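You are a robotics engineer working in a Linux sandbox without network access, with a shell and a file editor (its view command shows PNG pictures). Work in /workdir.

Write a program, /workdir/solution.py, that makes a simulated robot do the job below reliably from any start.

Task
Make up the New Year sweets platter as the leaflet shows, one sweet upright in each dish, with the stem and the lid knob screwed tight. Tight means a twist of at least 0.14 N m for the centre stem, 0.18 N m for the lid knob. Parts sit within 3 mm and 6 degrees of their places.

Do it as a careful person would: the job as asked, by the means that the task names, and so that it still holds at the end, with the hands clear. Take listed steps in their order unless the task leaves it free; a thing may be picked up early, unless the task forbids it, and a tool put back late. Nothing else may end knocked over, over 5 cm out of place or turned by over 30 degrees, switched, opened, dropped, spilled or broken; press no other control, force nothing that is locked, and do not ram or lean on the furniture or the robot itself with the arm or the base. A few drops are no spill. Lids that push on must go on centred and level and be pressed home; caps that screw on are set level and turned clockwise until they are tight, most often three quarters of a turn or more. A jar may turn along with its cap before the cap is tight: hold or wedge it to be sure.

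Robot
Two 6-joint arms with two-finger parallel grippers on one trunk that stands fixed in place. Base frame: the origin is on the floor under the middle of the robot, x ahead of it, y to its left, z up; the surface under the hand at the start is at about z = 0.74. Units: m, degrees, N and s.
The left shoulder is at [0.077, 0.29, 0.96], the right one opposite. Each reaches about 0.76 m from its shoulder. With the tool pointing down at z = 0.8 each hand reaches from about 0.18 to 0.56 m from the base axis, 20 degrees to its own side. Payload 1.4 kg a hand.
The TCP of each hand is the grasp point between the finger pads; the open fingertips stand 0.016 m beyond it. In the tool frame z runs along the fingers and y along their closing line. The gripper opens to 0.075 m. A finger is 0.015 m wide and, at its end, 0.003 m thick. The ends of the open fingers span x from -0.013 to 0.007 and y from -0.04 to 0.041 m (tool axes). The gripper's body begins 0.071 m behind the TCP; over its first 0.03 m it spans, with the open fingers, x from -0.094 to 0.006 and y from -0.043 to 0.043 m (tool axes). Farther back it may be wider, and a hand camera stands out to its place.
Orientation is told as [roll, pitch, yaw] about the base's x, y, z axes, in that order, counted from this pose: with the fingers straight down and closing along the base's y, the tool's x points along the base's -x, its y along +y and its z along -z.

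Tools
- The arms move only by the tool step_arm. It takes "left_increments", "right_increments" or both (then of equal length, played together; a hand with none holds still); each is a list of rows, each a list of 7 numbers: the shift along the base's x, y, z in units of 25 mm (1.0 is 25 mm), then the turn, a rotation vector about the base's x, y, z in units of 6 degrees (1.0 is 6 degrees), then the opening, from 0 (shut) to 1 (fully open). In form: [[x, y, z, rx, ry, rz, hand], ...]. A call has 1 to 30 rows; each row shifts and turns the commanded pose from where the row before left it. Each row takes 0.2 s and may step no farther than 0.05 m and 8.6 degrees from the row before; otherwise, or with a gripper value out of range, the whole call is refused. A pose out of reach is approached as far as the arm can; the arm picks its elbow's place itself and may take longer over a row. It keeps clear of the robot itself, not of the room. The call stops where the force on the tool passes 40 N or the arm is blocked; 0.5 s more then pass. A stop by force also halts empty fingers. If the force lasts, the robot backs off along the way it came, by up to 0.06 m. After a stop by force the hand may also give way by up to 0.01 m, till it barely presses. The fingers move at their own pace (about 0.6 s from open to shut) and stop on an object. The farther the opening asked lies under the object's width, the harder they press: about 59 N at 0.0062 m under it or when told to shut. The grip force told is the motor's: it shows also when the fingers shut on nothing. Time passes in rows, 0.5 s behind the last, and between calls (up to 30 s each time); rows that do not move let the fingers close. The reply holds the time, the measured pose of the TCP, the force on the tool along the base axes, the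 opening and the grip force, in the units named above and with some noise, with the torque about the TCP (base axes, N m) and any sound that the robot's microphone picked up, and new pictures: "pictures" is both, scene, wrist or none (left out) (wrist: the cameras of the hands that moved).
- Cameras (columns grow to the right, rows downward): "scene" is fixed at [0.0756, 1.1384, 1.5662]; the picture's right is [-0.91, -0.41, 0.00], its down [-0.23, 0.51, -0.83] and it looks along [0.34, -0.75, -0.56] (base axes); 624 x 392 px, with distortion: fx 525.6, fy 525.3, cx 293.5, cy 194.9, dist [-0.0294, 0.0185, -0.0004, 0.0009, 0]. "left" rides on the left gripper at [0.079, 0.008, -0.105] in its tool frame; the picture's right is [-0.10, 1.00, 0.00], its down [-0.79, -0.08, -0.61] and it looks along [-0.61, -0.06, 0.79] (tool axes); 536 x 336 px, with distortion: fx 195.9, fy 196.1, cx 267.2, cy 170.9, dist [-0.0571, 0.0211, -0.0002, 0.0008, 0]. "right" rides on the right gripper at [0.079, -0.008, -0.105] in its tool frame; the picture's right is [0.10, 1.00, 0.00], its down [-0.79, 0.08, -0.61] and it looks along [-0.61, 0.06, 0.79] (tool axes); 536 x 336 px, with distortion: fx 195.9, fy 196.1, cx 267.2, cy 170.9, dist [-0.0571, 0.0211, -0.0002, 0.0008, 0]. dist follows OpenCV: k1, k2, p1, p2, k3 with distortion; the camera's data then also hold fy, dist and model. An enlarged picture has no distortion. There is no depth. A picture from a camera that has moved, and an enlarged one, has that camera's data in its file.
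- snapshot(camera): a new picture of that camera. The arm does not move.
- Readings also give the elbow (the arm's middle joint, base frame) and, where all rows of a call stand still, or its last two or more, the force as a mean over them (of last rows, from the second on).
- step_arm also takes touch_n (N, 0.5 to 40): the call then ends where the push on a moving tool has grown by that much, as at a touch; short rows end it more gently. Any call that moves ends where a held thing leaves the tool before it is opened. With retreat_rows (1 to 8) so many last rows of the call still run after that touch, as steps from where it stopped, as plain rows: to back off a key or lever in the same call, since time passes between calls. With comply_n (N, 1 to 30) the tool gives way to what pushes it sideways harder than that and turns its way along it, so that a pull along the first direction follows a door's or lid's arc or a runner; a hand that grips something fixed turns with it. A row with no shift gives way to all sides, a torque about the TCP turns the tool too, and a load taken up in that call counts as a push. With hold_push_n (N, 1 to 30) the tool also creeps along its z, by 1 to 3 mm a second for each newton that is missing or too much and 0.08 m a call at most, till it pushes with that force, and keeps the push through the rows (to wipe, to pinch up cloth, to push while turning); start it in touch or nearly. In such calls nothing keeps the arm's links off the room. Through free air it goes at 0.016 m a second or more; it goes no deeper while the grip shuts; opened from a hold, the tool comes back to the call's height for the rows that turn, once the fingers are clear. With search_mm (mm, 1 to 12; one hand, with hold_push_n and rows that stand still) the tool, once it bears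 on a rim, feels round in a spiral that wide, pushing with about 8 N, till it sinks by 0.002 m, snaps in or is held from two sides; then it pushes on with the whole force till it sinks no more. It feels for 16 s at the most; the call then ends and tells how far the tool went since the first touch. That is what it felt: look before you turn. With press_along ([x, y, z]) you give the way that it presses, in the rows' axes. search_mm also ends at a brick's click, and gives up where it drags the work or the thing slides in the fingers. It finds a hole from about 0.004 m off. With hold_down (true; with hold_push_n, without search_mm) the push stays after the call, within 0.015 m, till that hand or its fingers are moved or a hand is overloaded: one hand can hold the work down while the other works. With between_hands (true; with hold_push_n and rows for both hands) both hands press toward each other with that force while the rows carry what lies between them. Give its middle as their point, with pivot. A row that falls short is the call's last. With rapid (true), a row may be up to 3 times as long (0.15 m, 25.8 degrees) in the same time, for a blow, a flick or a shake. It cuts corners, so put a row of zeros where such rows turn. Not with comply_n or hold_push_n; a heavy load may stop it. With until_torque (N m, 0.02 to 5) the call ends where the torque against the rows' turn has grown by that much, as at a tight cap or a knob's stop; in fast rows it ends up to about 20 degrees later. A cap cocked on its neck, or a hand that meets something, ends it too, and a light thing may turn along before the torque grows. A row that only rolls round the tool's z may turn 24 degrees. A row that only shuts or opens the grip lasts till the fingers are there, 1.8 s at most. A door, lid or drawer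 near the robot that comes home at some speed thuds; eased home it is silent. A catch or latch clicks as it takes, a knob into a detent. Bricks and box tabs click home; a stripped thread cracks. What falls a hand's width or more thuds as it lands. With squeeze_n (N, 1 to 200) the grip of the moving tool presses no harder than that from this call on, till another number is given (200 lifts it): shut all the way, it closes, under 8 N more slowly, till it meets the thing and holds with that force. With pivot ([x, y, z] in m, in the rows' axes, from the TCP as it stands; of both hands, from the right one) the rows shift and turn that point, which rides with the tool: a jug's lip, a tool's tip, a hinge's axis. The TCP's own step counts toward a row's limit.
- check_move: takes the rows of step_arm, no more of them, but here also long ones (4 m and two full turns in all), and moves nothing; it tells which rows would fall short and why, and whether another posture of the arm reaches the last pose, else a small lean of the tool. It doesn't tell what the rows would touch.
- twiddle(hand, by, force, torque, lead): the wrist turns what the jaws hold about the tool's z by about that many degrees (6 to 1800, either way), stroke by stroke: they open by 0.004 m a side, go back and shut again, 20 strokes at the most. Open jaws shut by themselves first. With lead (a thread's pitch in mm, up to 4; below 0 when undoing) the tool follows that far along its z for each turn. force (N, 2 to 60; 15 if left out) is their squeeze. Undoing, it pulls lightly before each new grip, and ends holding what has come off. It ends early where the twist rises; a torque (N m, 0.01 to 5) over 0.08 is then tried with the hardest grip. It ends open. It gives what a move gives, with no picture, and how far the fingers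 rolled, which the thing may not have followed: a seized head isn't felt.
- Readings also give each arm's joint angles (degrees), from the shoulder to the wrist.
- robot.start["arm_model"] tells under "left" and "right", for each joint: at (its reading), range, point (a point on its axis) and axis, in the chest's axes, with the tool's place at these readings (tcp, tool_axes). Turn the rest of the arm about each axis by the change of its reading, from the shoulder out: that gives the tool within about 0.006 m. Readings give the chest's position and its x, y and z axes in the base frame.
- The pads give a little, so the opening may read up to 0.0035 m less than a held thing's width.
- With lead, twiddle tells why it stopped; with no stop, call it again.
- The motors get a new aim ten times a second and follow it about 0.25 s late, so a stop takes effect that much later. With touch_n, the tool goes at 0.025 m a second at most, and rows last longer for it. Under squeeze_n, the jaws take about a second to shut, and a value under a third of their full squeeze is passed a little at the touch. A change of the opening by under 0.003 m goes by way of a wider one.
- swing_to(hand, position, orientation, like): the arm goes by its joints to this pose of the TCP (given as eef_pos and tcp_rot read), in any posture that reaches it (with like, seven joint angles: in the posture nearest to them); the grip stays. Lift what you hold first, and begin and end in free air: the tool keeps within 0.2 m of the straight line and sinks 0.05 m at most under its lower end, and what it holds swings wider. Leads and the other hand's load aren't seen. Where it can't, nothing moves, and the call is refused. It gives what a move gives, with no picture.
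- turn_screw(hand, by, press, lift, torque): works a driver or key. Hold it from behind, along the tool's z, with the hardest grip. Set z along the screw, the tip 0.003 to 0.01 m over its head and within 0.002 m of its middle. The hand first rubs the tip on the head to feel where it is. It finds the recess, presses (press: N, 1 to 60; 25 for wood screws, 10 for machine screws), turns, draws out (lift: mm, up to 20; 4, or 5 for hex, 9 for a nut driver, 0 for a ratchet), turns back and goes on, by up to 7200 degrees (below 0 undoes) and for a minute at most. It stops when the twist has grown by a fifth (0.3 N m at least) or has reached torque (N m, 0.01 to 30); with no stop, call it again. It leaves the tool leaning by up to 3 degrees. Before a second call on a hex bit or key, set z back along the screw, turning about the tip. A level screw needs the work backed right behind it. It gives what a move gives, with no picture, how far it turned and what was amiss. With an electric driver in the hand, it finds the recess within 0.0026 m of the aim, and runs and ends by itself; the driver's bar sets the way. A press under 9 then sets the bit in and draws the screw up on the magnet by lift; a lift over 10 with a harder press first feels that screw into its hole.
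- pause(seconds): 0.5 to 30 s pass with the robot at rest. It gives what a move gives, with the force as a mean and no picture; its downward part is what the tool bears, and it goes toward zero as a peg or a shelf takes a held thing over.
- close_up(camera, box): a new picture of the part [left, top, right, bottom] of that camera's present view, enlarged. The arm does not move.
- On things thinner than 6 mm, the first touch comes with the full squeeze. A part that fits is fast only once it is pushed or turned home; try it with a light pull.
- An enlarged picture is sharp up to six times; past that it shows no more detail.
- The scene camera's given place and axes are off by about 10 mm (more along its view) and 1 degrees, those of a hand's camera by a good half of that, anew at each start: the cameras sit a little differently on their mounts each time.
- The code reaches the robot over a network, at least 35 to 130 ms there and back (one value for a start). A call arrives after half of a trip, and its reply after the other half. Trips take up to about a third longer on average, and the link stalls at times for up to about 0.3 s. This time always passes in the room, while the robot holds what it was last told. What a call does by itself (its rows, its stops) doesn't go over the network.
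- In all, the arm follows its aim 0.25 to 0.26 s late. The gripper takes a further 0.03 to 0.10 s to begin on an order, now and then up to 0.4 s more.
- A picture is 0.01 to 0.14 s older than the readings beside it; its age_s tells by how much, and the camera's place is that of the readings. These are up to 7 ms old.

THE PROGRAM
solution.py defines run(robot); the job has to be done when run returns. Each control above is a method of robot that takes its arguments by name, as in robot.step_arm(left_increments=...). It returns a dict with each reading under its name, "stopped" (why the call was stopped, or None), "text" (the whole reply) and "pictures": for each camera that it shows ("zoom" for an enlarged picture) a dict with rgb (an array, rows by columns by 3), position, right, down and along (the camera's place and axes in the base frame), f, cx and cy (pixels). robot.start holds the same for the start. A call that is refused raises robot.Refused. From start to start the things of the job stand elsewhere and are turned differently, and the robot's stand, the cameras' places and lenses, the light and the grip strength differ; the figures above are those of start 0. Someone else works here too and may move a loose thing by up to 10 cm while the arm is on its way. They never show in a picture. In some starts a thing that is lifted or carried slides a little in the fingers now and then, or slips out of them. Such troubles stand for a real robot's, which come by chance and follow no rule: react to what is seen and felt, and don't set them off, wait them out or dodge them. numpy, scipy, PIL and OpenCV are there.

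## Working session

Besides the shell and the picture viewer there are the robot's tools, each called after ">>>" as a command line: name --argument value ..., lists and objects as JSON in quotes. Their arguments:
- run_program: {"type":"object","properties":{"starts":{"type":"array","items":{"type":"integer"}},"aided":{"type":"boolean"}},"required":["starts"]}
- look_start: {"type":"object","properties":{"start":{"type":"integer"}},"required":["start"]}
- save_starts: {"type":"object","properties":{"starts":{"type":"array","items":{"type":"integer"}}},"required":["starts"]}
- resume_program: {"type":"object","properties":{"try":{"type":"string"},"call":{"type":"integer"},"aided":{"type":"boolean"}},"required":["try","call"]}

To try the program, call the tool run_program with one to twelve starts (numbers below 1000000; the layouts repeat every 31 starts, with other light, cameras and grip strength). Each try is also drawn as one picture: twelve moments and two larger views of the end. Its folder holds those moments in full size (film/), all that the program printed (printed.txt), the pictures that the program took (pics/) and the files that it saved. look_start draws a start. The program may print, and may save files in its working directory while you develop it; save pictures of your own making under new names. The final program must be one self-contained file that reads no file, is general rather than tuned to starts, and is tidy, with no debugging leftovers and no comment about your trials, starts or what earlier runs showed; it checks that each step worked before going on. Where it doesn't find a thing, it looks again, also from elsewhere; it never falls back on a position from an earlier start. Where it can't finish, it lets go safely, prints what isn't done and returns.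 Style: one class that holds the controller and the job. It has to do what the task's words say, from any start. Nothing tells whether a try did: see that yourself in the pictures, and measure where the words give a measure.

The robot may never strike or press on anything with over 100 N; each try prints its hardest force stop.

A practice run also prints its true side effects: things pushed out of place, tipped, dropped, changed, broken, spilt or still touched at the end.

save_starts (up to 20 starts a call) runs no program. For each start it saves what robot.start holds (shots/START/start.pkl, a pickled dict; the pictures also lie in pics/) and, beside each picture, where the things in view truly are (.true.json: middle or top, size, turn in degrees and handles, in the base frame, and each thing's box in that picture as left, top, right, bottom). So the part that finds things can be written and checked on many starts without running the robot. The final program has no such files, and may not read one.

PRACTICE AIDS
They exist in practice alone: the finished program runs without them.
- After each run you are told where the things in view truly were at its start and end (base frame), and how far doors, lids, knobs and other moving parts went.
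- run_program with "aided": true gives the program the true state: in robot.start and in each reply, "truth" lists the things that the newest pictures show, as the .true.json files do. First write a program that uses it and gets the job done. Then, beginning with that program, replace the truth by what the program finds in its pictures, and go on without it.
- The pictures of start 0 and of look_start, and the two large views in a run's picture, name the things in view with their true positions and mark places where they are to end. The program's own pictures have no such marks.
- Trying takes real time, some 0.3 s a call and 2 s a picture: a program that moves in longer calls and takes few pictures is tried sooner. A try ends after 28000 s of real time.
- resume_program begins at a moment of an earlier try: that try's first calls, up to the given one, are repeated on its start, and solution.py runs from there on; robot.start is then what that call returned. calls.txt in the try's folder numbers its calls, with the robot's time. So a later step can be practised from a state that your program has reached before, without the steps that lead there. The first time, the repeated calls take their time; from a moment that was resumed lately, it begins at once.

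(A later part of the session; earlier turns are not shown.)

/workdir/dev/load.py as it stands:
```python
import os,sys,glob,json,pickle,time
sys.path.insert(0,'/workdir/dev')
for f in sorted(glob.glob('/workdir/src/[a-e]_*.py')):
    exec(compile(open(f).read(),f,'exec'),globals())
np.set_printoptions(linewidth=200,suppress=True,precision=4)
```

```bash
cd /workdir; cat tmp/s1.py; timeout 500 python3 tmp/s1.py 024
```

```text
import sys;sys.path.insert(0,'/workdir/dev')
from load import *
import re
num=lambda s:np.array([float(x) for x in re.findall(r'-?\d+\.?\d*',s)])
S=seats();rows={'jelly':[],'ingot':[]}
for f in sorted(glob.glob(f'/workdir/runs/{sys.argv[1]}_start*/out.txt')):
    L=open(f).read().split('\n');cur=None
    for l in L:
        if ' carry ' in l:
            m=re.search(r'carry (\w+) (\w+)#.* to \[(.*?)\] (\w+) strain \S+ tilt (\S+)',l);cur=dict(side=m[1],kind=m[2],goal=num(m[3]),tilt=float(m[5])) if m[4]=='seat' and m[2] in rows else None
        elif cur and 'look_after -> platter' in l and 'no truth' not in l:
            m=re.search(r'platter \[(.*?)\] err mm \[(.*?)\] z \S+ yaw (\S+)',l);cur['P']=num(m[1]);cur['Pe']=num(m[2]);cur['Py']=float(m[3])
        elif cur and 'check_hold' in l and 'no truth' not in l: cur['He']=num(re.search(r'err mm \[(.*?)\]',l)[1]);cur.pop('miss',None)
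        elif cur and 'plunge ->' in l and 'He' in cur and 'miss' not in cur: cur['miss']=num(re.search(r'miss \[(.*?)\]',l)[1])
        elif cur and 'look_after -> '+cur['kind'] in l and 'miss' in cur and 'P' in cur and 'no truth' not in l:
            m=re.search(r'\[(.*?)\] err mm \[(.*?)\]',l);est=num(m[1])[:2];true=est-num(m[2])
            P=standing(cur['P'][:2]/1e3,cur['P'][3]*DEG);s=min((s for s in S if s.kind==cur['kind']),key=lambda s:np.linalg.norm((P@s.T)[:2,3]*1e3-cur['goal'][:2]))
            G=P@s.T;R=rz(bearing(cur['side'],G))[:2,:2];g=G[:2,3]*1e3
            Pt=standing((cur['P'][:2]-cur['Pe'])/1e3,(cur['P'][3]-cur['Py'])*DEG);gt=(Pt@s.T)[:2,3]*1e3
            percept=-(cur['He']-(g-gt));motion=true-(g+R@cur['miss'][:2]-cur['He']);sg=np.array([1,SIDES[cur['side']]])
            rows[cur['kind']].append(np.r_[R.T@(true-gt)*sg,R.T@percept*sg,cur['miss'][:2]*sg,R.T@motion*sg,cur['tilt'],cur['miss'][2]-2]);cur=None
for k,v in rows.items():
    v=np.array(v);print(k,len(v),'total(r,t) percept(r,t) plunge(r,t) motion(r,t)\n mean',v.mean(0).round(1),'\n sd  ',v.std(0).round(1))
    print(v[np.hypot(v[:,0],v[:,1])>2.7].round(1))
    for c,n in ((2,'percept r'),(4,'plunge r'),(3,'percept t')):
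        print(n,'corr with z',np.corrcoef(v[:,c],v[:,9])[0,1].round(2),'tilt',np.corrcoef(v[:,c],v[:,8])[0,1].round(2),'slope',np.polyfit(v[:,9],v[:,c],1).round(2))
jelly 37 total(r,t) percept(r,t) plunge(r,t) motion(r,t)
 mean [-0.3 -0.4 -0.6 -0.1  0.2  0.1  0.1 -0.3 16.2  0.7] 
 sd   [1.1 1.2 0.8 1.1 1.4 0.5 1.4 0.9 5.9 0.5]
[[-1.9 -2.8 -0.9 -0.8 -0.3 -0.8 -0.7 -1.2 10.   1.2]
 [-1.5  2.9 -1.7  3.3  1.6 -0.3 -1.4 -0.1 20.   1.4]
 [ 1.2 -3.   0.9 -0.8 -2.1  0.1  2.4 -2.3 20.   0.6]]
percept r corr with z -0.31 tilt 0.15 slope [-0.52 -0.21]
plunge r corr with z 0.35 tilt 0.16 slope [ 1.   -0.55]
percept t corr with z 0.05 tilt -0.03 slope [ 0.11 -0.23]
ingot 40 total(r,t) percept(r,t) plunge(r,t) motion(r,t)
 mean [-0.5  0.1 -0.2 -0.   0.9  0.2 -1.2 -0.1 13.5  0.8] 
 sd   [1.5 0.9 1.3 0.8 1.6 0.5 1.9 0.7 5.3 0.6]
[[-2.8  0.1 -1.4 -0.1 -0.6  0.7 -0.8 -0.5 20.   0.1]
 [ 2.3  1.5  0.9  1.1  1.9  0.2 -0.5  0.1 10.   1.1]
 [-3.4 -0.6 -3.   0.2  0.1 -0.  -0.5 -0.7 20.  -0.2]
 [-2.9  0.  -1.4 -0.8  1.1  0.7 -2.6  0.1 10.  -0.3]
 [-0.6  2.9 -0.3  2.   4.7 -1.  -4.9  2.  10.   2. ]
 [-3.3 -1.7 -0.5 -1.4  1.2 -0.5 -4.   0.2 10.   0.6]
 [-3.4 -0.4 -1.9  0.1 -0.3 -0.1 -1.2 -0.5 10.   1.2]]
percept r corr with z 0.15 tilt -0.04 slope [ 0.29 -0.45]
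plunge r corr with z 0.37 tilt 0.15 slope [0.95 0.1 ]
percept t corr with z 0.11 tilt 0.1 slope [ 0.14 -0.12]
```

```bash
cd /workdir; sed -n 1,480p src/e_job.py
```

```text
# ---------------------------------------------------------------- the job

ORDER = ("stem", "cream", "green", "jelly", "ingot", "lid", "knob")
TWISTS = dict(stem=0.40, knob=0.44)  # as read, which includes some 0.15 N m of the wrist's friction
HOVER, STROKE = 0.05, 50 * DEG
# Where to try in turn for a seat that is missed, in units of the thing's leeway.
ASIDES = [np.zeros(3)] * 2 + [out * rz((turn + step) * DEG)[:, 0] for out, turn in ((1.5, 0), (2.6, 30), (3, 0))
                              for step in (0, 180, 120, 300, 60, 240)]
REACHES = (1, 0.54, 0.5, 0.46, 0.42, 0.36)
PLATTER_HANDY = np.array([0.41, 0.03])
TCP, PAD = np.zeros(3), np.array([0, 0, 0.012])
# For the left hand: x, y, height over the table, yaw, tilt. The right hand mirrors them.
PARKING = (0.25, 0.335, 0.22, 10, 10)
LOOKOUTS = [(0.30, 0.14, 0.23, -10, 10), (0.42, 0.08, 0.16, -75, 10), (0.44, 0.12, 0.16, 20, 25),
            (0.45, 0.22, 0.18, -30, 40), (0.48, 0.33, 0.20, 15, 35), (0.34, 0.34, 0.20, 55, 15),
            (0.46, 0.30, 0.15, -70, 0), (0.30, 0.30, 0.16, -15, -5)]
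LEAST_MATCH = dict(platter=0.4, cream=0.5, green=0.5, jelly=0.5, ingot=0.35, stem=0.35, lid=0.35, knob=0.35)


class Job:
    """Raises RuntimeError for a mishap that another try may mend, LookupError where none can."""

    def __init__(self, robot):
        self.robot, self.arms, self.seats = robot, {}, seats()
        for side in SIDES:
            T, picture = read_pose(robot.start, side), robot.start["pictures"][side]
            self.arms[side] = SimpleNamespace(
                side=side, aim=T, q=read_joints(robot.start, side), play=np.zeros(6), opening=0.075, width=0.075,
                twist=0.0, thing=None, held=None, taken=None, misjudged=None, move=None, parked=False,
                errors=ERROR_MEANS.copy(), expected=ERROR_MEANS.copy(), doubt=np.diag(ERROR_SPREADS ** 2),
                mount=inverse(T) @ camera_pose(picture), lens=lens_of(picture))
        self.things = [SimpleNamespace(number=number, kind=kind, T=None, lost=True, seated=None, done=False,
                                       tight=False, tried=[], misfits=0)
                       for number, kind in enumerate(k for k in KINDS for _ in range(KINDS[k].count))]
        self.platter, self.table, self.room = self.things[0], None, np.full(MAP_SIZE, TABLE, np.float32)
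        self.note(robot.start)

    # ------------------------------------------------------------ moving an arm

    def note(self, reply):
        for side, arm in self.arms.items():
            q = read_joints(reply, side)
            arm.play = np.clip(arm.play - (q - arm.q), -PLAY, PLAY)
            arm.q, arm.width, arm.twist = q, reply[side + "_grip_width"], reply[side + "_ft_torque"][2]

    def bent(self, arm, q):
        """What the gears make of these joint readings, coming from the present ones."""
        return q + np.clip(arm.play - (q - arm.q), -PLAY, PLAY) + GIVE * gravity_torques(arm.side, q)

    def tool(self, arm, q=None):
        return true_tool(arm.side, self.bent(arm, arm.q if q is None else q), arm.errors)

    def order_for(self, arm, q):
        """The pose to command so that the arm, with its sag and its load, is drawn toward these joint angles."""
        load = KINDS[arm.thing.kind].weight if arm.thing else 0
        return on_grid(forward(arm.side, q - SAG + pushing(arm.side, q, load * UP)))

    def ease(self, arm):
        """Commands the pose that the arm has, so that the commanded pose is known again."""
        arm.aim = self.order_for(arm, arm.q)
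        try:
            self.note(self.robot.swing_to(hand=arm.side, position=arm.aim[:3, 3].tolist(),
                                          orientation=angles_of(arm.aim).tolist(),
                                          like=np.insert(arm.q / DEG, 2, 0).tolist()))
        except self.robot.Refused:
            arm.aim = forward(arm.side, arm.q)

    def send(self, arm, aims, may_stop=False, **options):
        """Gives the arm these joint aims in turn. Tells why it stopped, if it may and did."""
        rows = []
        for q in aims:
            start, step = arm.aim, step_between(arm.aim, self.order_for(arm, q))
            parts = int(max(np.linalg.norm(step[:3]) / 0.049, np.linalg.norm(step[3:]) / (8.5 * DEG))) + 1
            for k in range(parts):
                before, arm.aim = arm.aim, on_grid(moved(start, step * (k + 1) / parts))
                row = step_between(before, arm.aim) / np.repeat([0.025, 6 * DEG], 3)
                rows.append([*row.tolist(), float(arm.opening / 0.075)])
        fell_short = False
        for k in range(0, len(rows), 30):
            reply = self.robot.step_arm(**{arm.side + "_increments": rows[k:k + 30]}, **options)
            self.note(reply)
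            fell_short |= "out of reach" in reply["text"]
            if reply["stopped"]:
                self.ease(arm)
                if may_stop:
                    return reply["stopped"]
                raise RuntimeError(reply["stopped"])
        if fell_short:
            self.ease(arm)

    def leading(self, arm, path):
        """Aims that lead the joints along a path by as much as their friction holds them back."""
        return [q + friction_lag(arm.side, q) * np.clip((q - before) * len(path) / (0.1 * DEG), -1, 1)
                for before, q in zip([arm.q, *path], path)]

    def follow(self, arm, path):
        """Takes the joints along a path."""
        path = np.vstack([np.linspace(a, b, int(np.abs(b - a)[:5].max() / (6 * DEG)) + 2)[1:]
                          for a, b in zip([arm.q, *path], path)])
        aims, steps, play = self.leading(arm, path), np.diff([arm.q, *path], axis=0), arm.play
        self.send(arm, aims + aims[-1:] * 2)
        for step in steps:
            play = np.clip(play - step, -PLAY, PLAY)
        arm.play = np.where(np.abs(steps).sum(0) > 2 * DEG, play, arm.play)

    def shift(self, arm, q):
        """Takes the joints to angles near their present ones."""
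        self.follow(arm, np.linspace(arm.q, q, int(np.abs(q - arm.q).max() / (2 * DEG)) + 4)[1:])

    def glide(self, arm, T, pace):
        start = self.tool(arm)
        step = step_between(start, T)
        count = int(max(np.linalg.norm(step[:3]) / pace, np.linalg.norm(step[3:]) / (6 * DEG))) + 1
        self.follow(arm, [readings_for(arm.side, moved(start, step * (k + 1) / count), arm.errors)
                          for k in range(count)])

    def travel(self, arm, T):
        """Goes to T, with the other arm out of the way."""
        for other in self.arms.values():
            if other is not arm and not other.parked:
                self.park(other)
        self.ease(arm)
        self.cross(arm, T)
        arm.parked = False

    def cross(self, arm, T):
        """Goes to T over the things on the table, drawn in as far as the leaflet and the arm's reach demand."""
        points = hand_points(max(arm.opening, arm.width))
        if arm.thing:
            points = np.vstack([points, apply(arm.held, body_points(arm.thing.kind))])
        ground, berth = height_map(self.resting(), 0.02), cv2.dilate(self.room, np.ones((23, 23)))

        def fault(P):
            wanted, got = apply(P, points), apply(self.tool(arm, readings_for(arm.side, P, arm.errors)), points)
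            return max(0, -clearance(berth, wanted)) + max(0, np.abs(got - wanted).max() - 0.006)

        ways = (arched(sweep(arm.side, self.tool(arm), T, reach), points, ground) for reach in REACHES)
        way = min(ways, key=lambda way: sum(map(fault, way)))
        path = [readings_for(arm.side, P, arm.errors) for P in way + [T]]
        self.follow(arm, path)
        if np.abs(arm.q - path[-1]).max() > 15 * DEG:
            raise RuntimeError(f"the {arm.side} arm doesn't get to its place")

    def posture(self, arm, x, y, height, yaw, tilt):
        s = SIDES[arm.side]
        return pose([x, s * y, TABLE + height], tool_axes(s * yaw * DEG, tilt * DEG))

    def park(self, arm):
        self.cross(arm, self.posture(arm, *PARKING))
        arm.parked = True

    def grip(self, arm, opening, squeeze=None):
        self.send(arm, [arm.q])
        arm.opening, options = opening, {"squeeze_n": squeeze} if squeeze else {}
        row = [0.0] * 6 + [float(opening / 0.075)]
        self.note(self.robot.step_arm(**{arm.side + "_increments": [row, row]}, **options))

    # ------------------------------------------------------------ fine moves
    # A joint comes to rest a little off its aim, and sticks when it is to turn by a small angle. So a
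    # fine move turns few joints while the rest stand still, and starts from what the readings tell.

    def rates(self, arm, q, point):
        return jacobian(arm.side, q + arm.errors[:6], point - arm.errors[12:15])

    def solved(self, arm, q, point, goal, joints):
        """q with these joints turned so that a point of the tool comes as near to goal as they can bring it."""
        q = q.copy()
        for _ in range(6):
            here = apply(self.tool(arm, q), point)
            q[joints] += np.linalg.lstsq(self.rates(arm, q, here)[:3, joints], goal - here, rcond=None)[0]
        return np.clip(q, JOINT_LOW + 1.5 * DEG, JOINT_HIGH - 1.5 * DEG)

    def over(self, arm, T, point, height):
        """The joint readings from which a plunge by this height ends in the tool pose T."""
        return self.solved(arm, readings_for(arm.side, T, arm.errors), point, apply(raised(T, height), point),
                           [0, *PLUNGERS])

    def trim(self, arm, point, goal, within, joint, others=PLUNGERS):
        """Turns one joint until the others, turned later, can bring a point of the tool within this of goal."""
        extra = 0.0
        for _ in range(5):
            q, before = self.solved(arm, arm.q, point, goal, [joint, *others]), arm.q
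            change = (q - before) * np.eye(6)[joint]
            if np.linalg.norm(apply(self.tool(arm, q), point) - apply(self.tool(arm, q - change), point)) < within:
                return
            self.shift(arm, before + change + extra * np.sign(change))
            extra = extra + 0.15 * DEG if (arm.q - before)[joint] / change[joint] < 0.3 else 0.0

    def align(self, arm, T, point, height):
        """Gets ready for a plunge by this height that ends in the tool pose T. Tells whether the arm had to swing."""
        q, before = self.over(arm, T, point, height), arm.q
        if (np.abs(q - arm.q) > np.array([0.5, 1.5, 0.7, 2.5, 1.0, 0.5]) * DEG).any():
            self.shift(arm, q)
        self.trim(arm, point, apply(T, point), 0.0025, 0)
        self.trim(arm, point, apply(T, point), 0.001, 4)
        return abs(arm.q[0] - before[0]) > 0.15 * DEG

    def plunge(self, arm, point, goal):
        """Takes a point of the tool straight down or up to goal, or onto what lies between, by the
        shoulder and the wrist's pitch alone. Tells where the point got to."""
        start, path = apply(self.tool(arm), point), [arm.q]
        for share in np.linspace(0, 1, int(abs(goal[2] - start[2]) / 0.0035) + 3)[1:]:
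            place = start + (goal - start) * np.minimum(1, share * np.array([2.5, 2.5, 1]))
            path.append(self.solved(arm, path[-1], point, place, PLUNGERS))
        aims = self.leading(arm, path[1:])
        self.send(arm, aims + aims[-1:])
        return apply(self.tool(arm), point)

    def lift(self, arm, height):
        self.plunge(arm, TCP, raised(self.tool(arm), height)[:3, 3])

    def descend(self, arm, T, thing):
        """Plunges the open fingers to the pose T round a thing, and sets them true if they end well off it."""
        goal = apply(T, PAD)
        if self.plunge(arm, PAD, goal)[2] < goal[2] + 0.007:
            for joint, others in ((3, [1, 4]), (4, [1]), (1, [])):
                self.trim(arm, PAD, goal, 0.002, joint, others)
        if np.linalg.norm(apply(self.tool(arm), PAD) - goal) > 0.005:
            self.lose(thing, "doesn't let the fingers down")

    def land(self, arm, point, goal, depth):
        """Sets a point of the held thing true just over goal. Then the shoulder alone nods, so that the point
        passes through goal and goes deeper by depth, if nothing is in the way. Tells how far it sank below goal.
        The wrist's roll, where it points the right way, sets a round thing more finely than its pitch does."""
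        kind = KINDS[arm.thing.kind]
        self.plunge(arm, point, goal + 0.0045 * UP)
        first = 5 if kind.folds == 24 and abs(arm.q[5]) > 35 * DEG else 3
        self.trim(arm, point, goal, 0.4 * kind.leeway, first, [1, 4])
        self.trim(arm, point, goal, 0.4 * kind.leeway, 4, [1])
        q = self.solved(arm, arm.q, point, goal, [1])
        self.follow(arm, np.linspace(arm.q, q - SHOULDER * depth / self.rates(arm, q, goal)[2, 1], 8)[1:])
        return goal[2] - apply(self.tool(arm), point)[2]

    def wrist_path(self, arm, poses):
        """Joint angles that turn the tool through these poses while the shoulder and the elbow stand still."""
        q, path, joints = arm.q.copy(), [], [0, 3, 4, 5]
        weight = 1 / np.array([0.0003, 0.0003, 0.003, 1.5 * DEG, 1.5 * DEG, DEG])
        for T in poses:
            for _ in range(3):
                now = self.tool(arm, q)
                J = self.rates(arm, q, now[:3, 3])[:, joints]
                q[joints] += np.linalg.lstsq(J * weight[:, None], step_between(now, T) * weight, rcond=None)[0]
            path.append(q.copy())
        return path

    # ------------------------------------------------------------ seeing

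    def resting(self, *but):
        held = [arm.thing for arm in self.arms.values()]
        return [t for t in self.things if not t.lost and not any(t is other for other in (*held, *but))]

    def ground(self, margin, *but):
        return np.maximum(self.room, height_map(self.resting(*but), margin))

    def set_camera(self, view):
        view.tool = true_tool(view.arm.side, view.bent, view.arm.errors)
        view.T = view.tool @ moved(view.arm.mount, view.arm.errors[6:12])

    def view_of(self, arm, picture):
        view = SimpleNamespace(
            arm=arm, image=cv2.GaussianBlur(np.float32(picture["rgb"]), (0, 0), 0.6),
            bent=self.bent(arm, joints_at(arm.side, camera_pose(picture) @ inverse(arm.mount))), **lens_of(picture))
        self.set_camera(view)
        view.free = beside_hand(view, view.tool, arm.width)
        return view

    def look(self, arm, around=None):
        """A picture from the arm's camera: the whole of it, or enlarged round these points."""
        if around is None:
            return self.view_of(arm, self.robot.snapshot(camera=arm.side)["pictures"][arm.side])
        whole = SimpleNamespace(T=self.tool(arm) @ moved(arm.mount, arm.errors[6:12]), **arm.lens)
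        pixels = project(whole, around)
        box = np.r_[np.clip(pixels.min(0) - 12, 0, whole.size - 60), np.clip(pixels.max(0) + 12, 60, whole.size)]
        return self.view_of(arm, self.robot.close_up(camera=arm.side, box=box.astype(int).tolist())["pictures"]["zoom"])

    def parts(self, thing):
        dishes = [(t.kind, t.seated) for t in self.things if t.kind in DISHES and t.done]
        return alone(thing.kind) + (dishes if thing is self.platter else [])

    def cover(self, view, but):
        """For each pixel, the height of the top of the other things that lie there."""
        bodies = [apply(t.T, body_points(t.kind)) for t in self.resting(but) if t.kind not in ("platter", "lid")]
        if view.arm.thing and view.arm.thing is not but and view.arm.thing.kind != "lid":
            bodies.append(apply(view.tool @ view.arm.held, body_points(view.arm.thing.kind)))
        cover = np.zeros(view.image.shape[:2], np.float32)
        for points in sorted(bodies, key=lambda p: p[:, 2].max()):
            if ((points - view.T[:3, 3]) @ view.T[:3, 2]).min() > 0.03:
                paint(view, cover, points, float(points[:, 2].max()), 1)
        return cover

    def measure(self, view, thing, T, spread, reach, turns=(0,)):
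        """The fit of a thing within about reach of T, or None if the picture doesn't show it there."""
        parts = self.parts(thing)
        if sample(view.free, project(view, apply(T, body_points(thing.kind)))[None]).mean() < 0.25:
            return None
        cover = self.cover(view, thing)
        best = fit(view, parts, T, spread, 0.003, cover)
        if best.match < 0.92:
            best = max(best, fit_nearby(view, parts, T, turns, reach, spread, cover) or best, key=lambda f: f.match)
        if thing.kind in SMALL and share_of(view, "red", apply(best.T, ring(0.007, 0.018))) > 0.6:
            return None
        return best if best.match > LEAST_MATCH[thing.kind] and best.shown > 0.25 else None

    def sightings(self, view, reach, farthest):
        """Sightings of the things that stand on the table itself."""
        self.set_camera(view)
        found = []
        for thing in self.resting():
            if thing.T[2, 3] == TABLE and np.linalg.norm(thing.T[:3, 3] - view.T[:3, 3]) < farthest:
                lean = 0.001 if thing.kind in SMALL else 0.02
                turns = [a + b for a in ((0, 120, 240) if thing.kind in DISHES else (0,))
                         for b in ((-10, 0, 10) if KINDS[thing.kind].folds < 24 else (0,))]
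                fitted = self.measure(view, thing, thing.T, [0.006] * 3 + [lean, lean, yaw_spread(thing.kind)],
                                      reach, np.array(turns) * DEG)
                found += [sighting(view, thing, fitted)] if fitted else []
        return found

    def adjust(self, sightings, keep):
        """Solves for the arms' errors and the places of the things on the table that suit these sightings best."""
        slots = {side: np.arange(17) + 17 * k for k, side in enumerate(self.arms)}
        things = {s.thing.number: s.thing for s in sightings}
        slots.update({number: np.arange(3) + 34 + 3 * k for k, number in enumerate(things)})
        for tolerance in (1e4, 300, 30, 12, 12):
            H, b = np.eye(34 + 3 * len(things)) * 10, np.zeros(34 + 3 * len(things))
            for side, arm in self.arms.items():
                H[np.ix_(slots[side], slots[side])] = np.linalg.inv(arm.doubt)
                b[slots[side]] = np.linalg.solve(arm.doubt, arm.expected - arm.errors)
            for s in sightings:
                self.set_camera(s.view)
                arm, seen, axes = s.view.arm, s.view.T @ s.T, np.kron(np.eye(2), s.view.T[:3, :3])
                miss, weight = step_between(seen, s.thing.T), axes @ s.weight @ axes.T
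                weight /= 1 + miss @ weight @ miss / tolerance
                J = np.hstack([sensitivity(arm.side, s.view.bent, arm.errors, arm.mount, s.thing.T[:3, 3]),
                               -np.eye(6)[:, [0, 1, 5]]])
                at = np.r_[slots[arm.side], slots[s.thing.number]]
                H[np.ix_(at, at)] += J.T @ weight @ J
                b[at] += J.T @ weight @ miss
            step = np.linalg.solve(H, b)
            for side, arm in self.arms.items():
                arm.errors = arm.errors + step[slots[side]]
            for number, thing in things.items():
                x, y, yaw = step[slots[number]]
                thing.T = standing(thing.T[:2, 3] + [x, y], heading(thing.T) + yaw * (KINDS[thing.kind].folds < 24))
        for side, arm in self.arms.items() if keep else ():
            arm.expected, arm.doubt = arm.errors, np.linalg.inv(H)[np.ix_(slots[side], slots[side])]
        for thing in self.things:
            thing.T = thing.T if thing.seated is None else self.platter.T @ thing.seated

    def refresh(self, view, reach=0.012):
        """Updates what this picture shows of the things on the table and of the arm's errors. Tells what was seen."""
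        view.arm.doubt = view.arm.doubt + np.diag(ERROR_DRIFTS ** 2)
        found = self.sightings(view, reach, 0.36)
        self.adjust(found, keep=True)
        self.set_camera(view)
        return {s.thing.number for s in found}

    def check_fingers(self, arm):
        """Finds the camera's seat on the hand from the outline of the open fingers."""
        view = self.look(arm, apply(self.tool(arm), np.vstack(finger_lumps(0.075, 2))))
        view.free = np.pad(np.ones(np.subtract(view.free.shape, 4), np.float32), 2)
        fingers = alone("fingers")
        guesses = [pose(view.tool[:3, 3] + d * view.T[:3, 2], view.tool[:3, :3]) for d in (-0.012, 0, 0.012)]
        fitted = max((fit(view, fingers, T, [0.008] * 3 + [0.012] * 3, 0.007) for T in guesses), key=lambda f: f.match)
        if fitted.match > 0.5:
            J = sensitivity(arm.side, view.bent, arm.errors, arm.mount, fitted.T[:3, 3]) * (np.arange(17) // 6 == 1)
            noise = np.linalg.inv(fitted.information + np.eye(6)) + np.diag(np.square([0.0005] * 3 + [0.01] * 3))
            gain = arm.doubt @ J.T @ np.linalg.inv(J @ arm.doubt @ J.T + noise)
            arm.expected = arm.errors = arm.errors + gain @ step_between(fitted.T, view.tool)
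            arm.doubt = arm.doubt - gain @ J @ arm.doubt

    def platter_in(self, view, near, reach):
        """The platter's fit, from a guess that may be well off, also in height."""
        parts = self.parts(self.platter)
        guesses = [moved(near, np.array([0, 0, z, 0, 0, a * DEG])) for z in (-0.02, 0, 0.02) for a in (-15, 0, 15)]
        T, _ = search(view, parts, guesses, reach, 0.003)
        for slack in (0.008, 0.003):
            fitted = fit(view, parts, T, [0.02] * 3 + [0.08, 0.08, 0.2], slack)
            T = fitted.T
        return fitted if fitted.match > 0.5 and fitted.shown > 0.35 else None

    def survey(self):
        """Looks the table over with both hands, which also tells their errors."""
        views = []
        for arm in self.arms.values():
            self.ease(arm)
        for arm in self.arms.values():
            for k, lookout in enumerate(LOOKOUTS):
                self.travel(arm, self.posture(arm, *lookout))
                if k in (0, 5):
                    self.check_fingers(arm)
                views.append(self.look(arm))
        self.make_out(views)
        self.find_lost()
        feet = np.vstack([apply(t.T, body_points(t.kind)) for t in self.things])
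        self.table = cv2.convexHull(np.float32(feet[:, :2]))
        return True

    def make_out(self, views):
        """Finds the platter in the views, then by its help the rest, and from all of it the arms' errors."""
        found = []
        for view in views:
            self.set_camera(view)
            fits = [self.platter_in(view, pose(place), 0.05) for place in patches(view, "platter")[:1]]
            found += [(view, f) for f in fits if f and abs(heading(f.T)) < 30 * DEG]
        if not found:
            raise LookupError("no platter in sight")
        self.platter.T, self.platter.lost = standing(np.median([f.T[:2, 3] for _, f in found], axis=0)), False
        self.adjust([sighting(view, self.platter, f) for view, f in found], keep=False)
        self.room = leaflet_room(self.leaflet_in(views))
        seen = [(kind, f) for view in views for kind in ORDER for f in candidates(view, kind, self.room)]
        votes = [sum(g.match ** 8 for other, g in seen if other == kind and apart(f.T, g.T) < 0.015
                     and abs(wrapped(heading(f.T) - heading(g.T), 2 * np.pi / KINDS[kind].folds)) < 20 * DEG)
                 + 0.1 * f.match for kind, f in seen]
        for k in np.argsort(votes)[::-1]:
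            kind, f = seen[k]
            missing = [t for t in self.things if t.kind == kind and t.lost]
            gaps = [apart(f.T, t.T) - 0.5 * (KINDS[kind].radius + KINDS[t.kind].radius) for t in self.resting()]
            if missing and votes[k] > 0.25 and min(gaps) > 0.02:
                missing[0].T, missing[0].lost = standing(f.T[:2, 3], heading(f.T)), False
        for reach, keep in ((0.012, False), (0.004, True)):
            self.adjust([s for view in views for s in self.sightings(view, reach, 0.5)], keep)
        self.room = leaflet_room(self.leaflet_in(views))

    def leaflet_in(self, views):
        """The place of the leaflet's foot, which lies behind the platter."""
        guess, information, pull = standing(self.platter.T[:2, 3] + [0.155, 0]), np.eye(2) / 0.01 ** 2, np.zeros(2)
        for view in views:
            self.set_camera(view)
            f = fit(view, alone("leaflet"), guess, [0.01, 0.01] + [1e-4] * 4, 0.015, self.cover(view, None))
            if f.match > 0.4:
                information += f.information[:2, :2]
                pull += f.information[:2, :2] @ (f.T - guess)[:2, 3]
        return standing(guess[:2, 3] + np.linalg.solve(information, pull))

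    def lookouts_round(self, near):
        """Arms and poses from which to look at a place from several sides, the near ones first."""
        arm = min(self.arms.values(), key=lambda arm: apart(near, pose(arm_base(arm.side))) + 0.08 * arm.parked)
        swing, far = bearing(arm.side, near), apart(near, pose(arm_base(arm.side)))
        tilt, ground = np.clip(150 * (far - 0.33), 0, 40) * DEG, self.ground(0.02)
        for (height, back), roll in product(((0.12, 0.01), (0.18, 0.08)), (0, 65, -65)):
            out = np.clip(far - back - height * np.tan(tilt), 0.2, 0.56)
            place = arm_base(arm.side)[:2] + out * rz(swing)[:2, 0]
            T = pose([*place, TABLE + height], tool_axes(swing, tilt) @ rz(roll * DEG))
            if self.strain(arm, T, hand_points(0.075), ground, 0) < np.inf:
                yield arm, T

    def look_from(self, arm, T):
        arm.opening = arm.opening if arm.thing else 0.075
        self.travel(arm, T)
        view = self.look(arm)
        self.refresh(view)
        return view

    def find(self, thing):
        """Looks for a thing that is lost: first round its last place, then all over the table."""
        tried = []
        everywhere = [(arm, self.posture(arm, *lookout)) for arm in self.arms.values() for lookout in LOOKOUTS]
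        for arm, T in ([] if thing.T is None else [*self.lookouts_round(thing.T)]) + everywhere:
            view = self.look_from(arm, T)
            if thing is self.platter:
                self.regain_platter(view)
            for place in self.leads(view, thing) if thing.lost and thing is not self.platter else ():
                if thing.lost and sum(np.linalg.norm(place - other) < 0.03 for other in tried) < 2:
                    tried.append(place)
                    self.examine(thing, place)
            if not thing.lost:
                return
        raise LookupError(f"a {KINDS[thing.kind].name} is not to be found")

    def find_lost(self):
        for thing in self.things:
            if thing.lost:
                self.find(thing)

    def regain_platter(self, view):
        fitted = self.platter_in(view, self.platter.T, 0.12)
        self.platter.lost = not fitted
        if fitted:
            self.platter.T = standing(fitted.T[:2, 3], heading(fitted.T))
```

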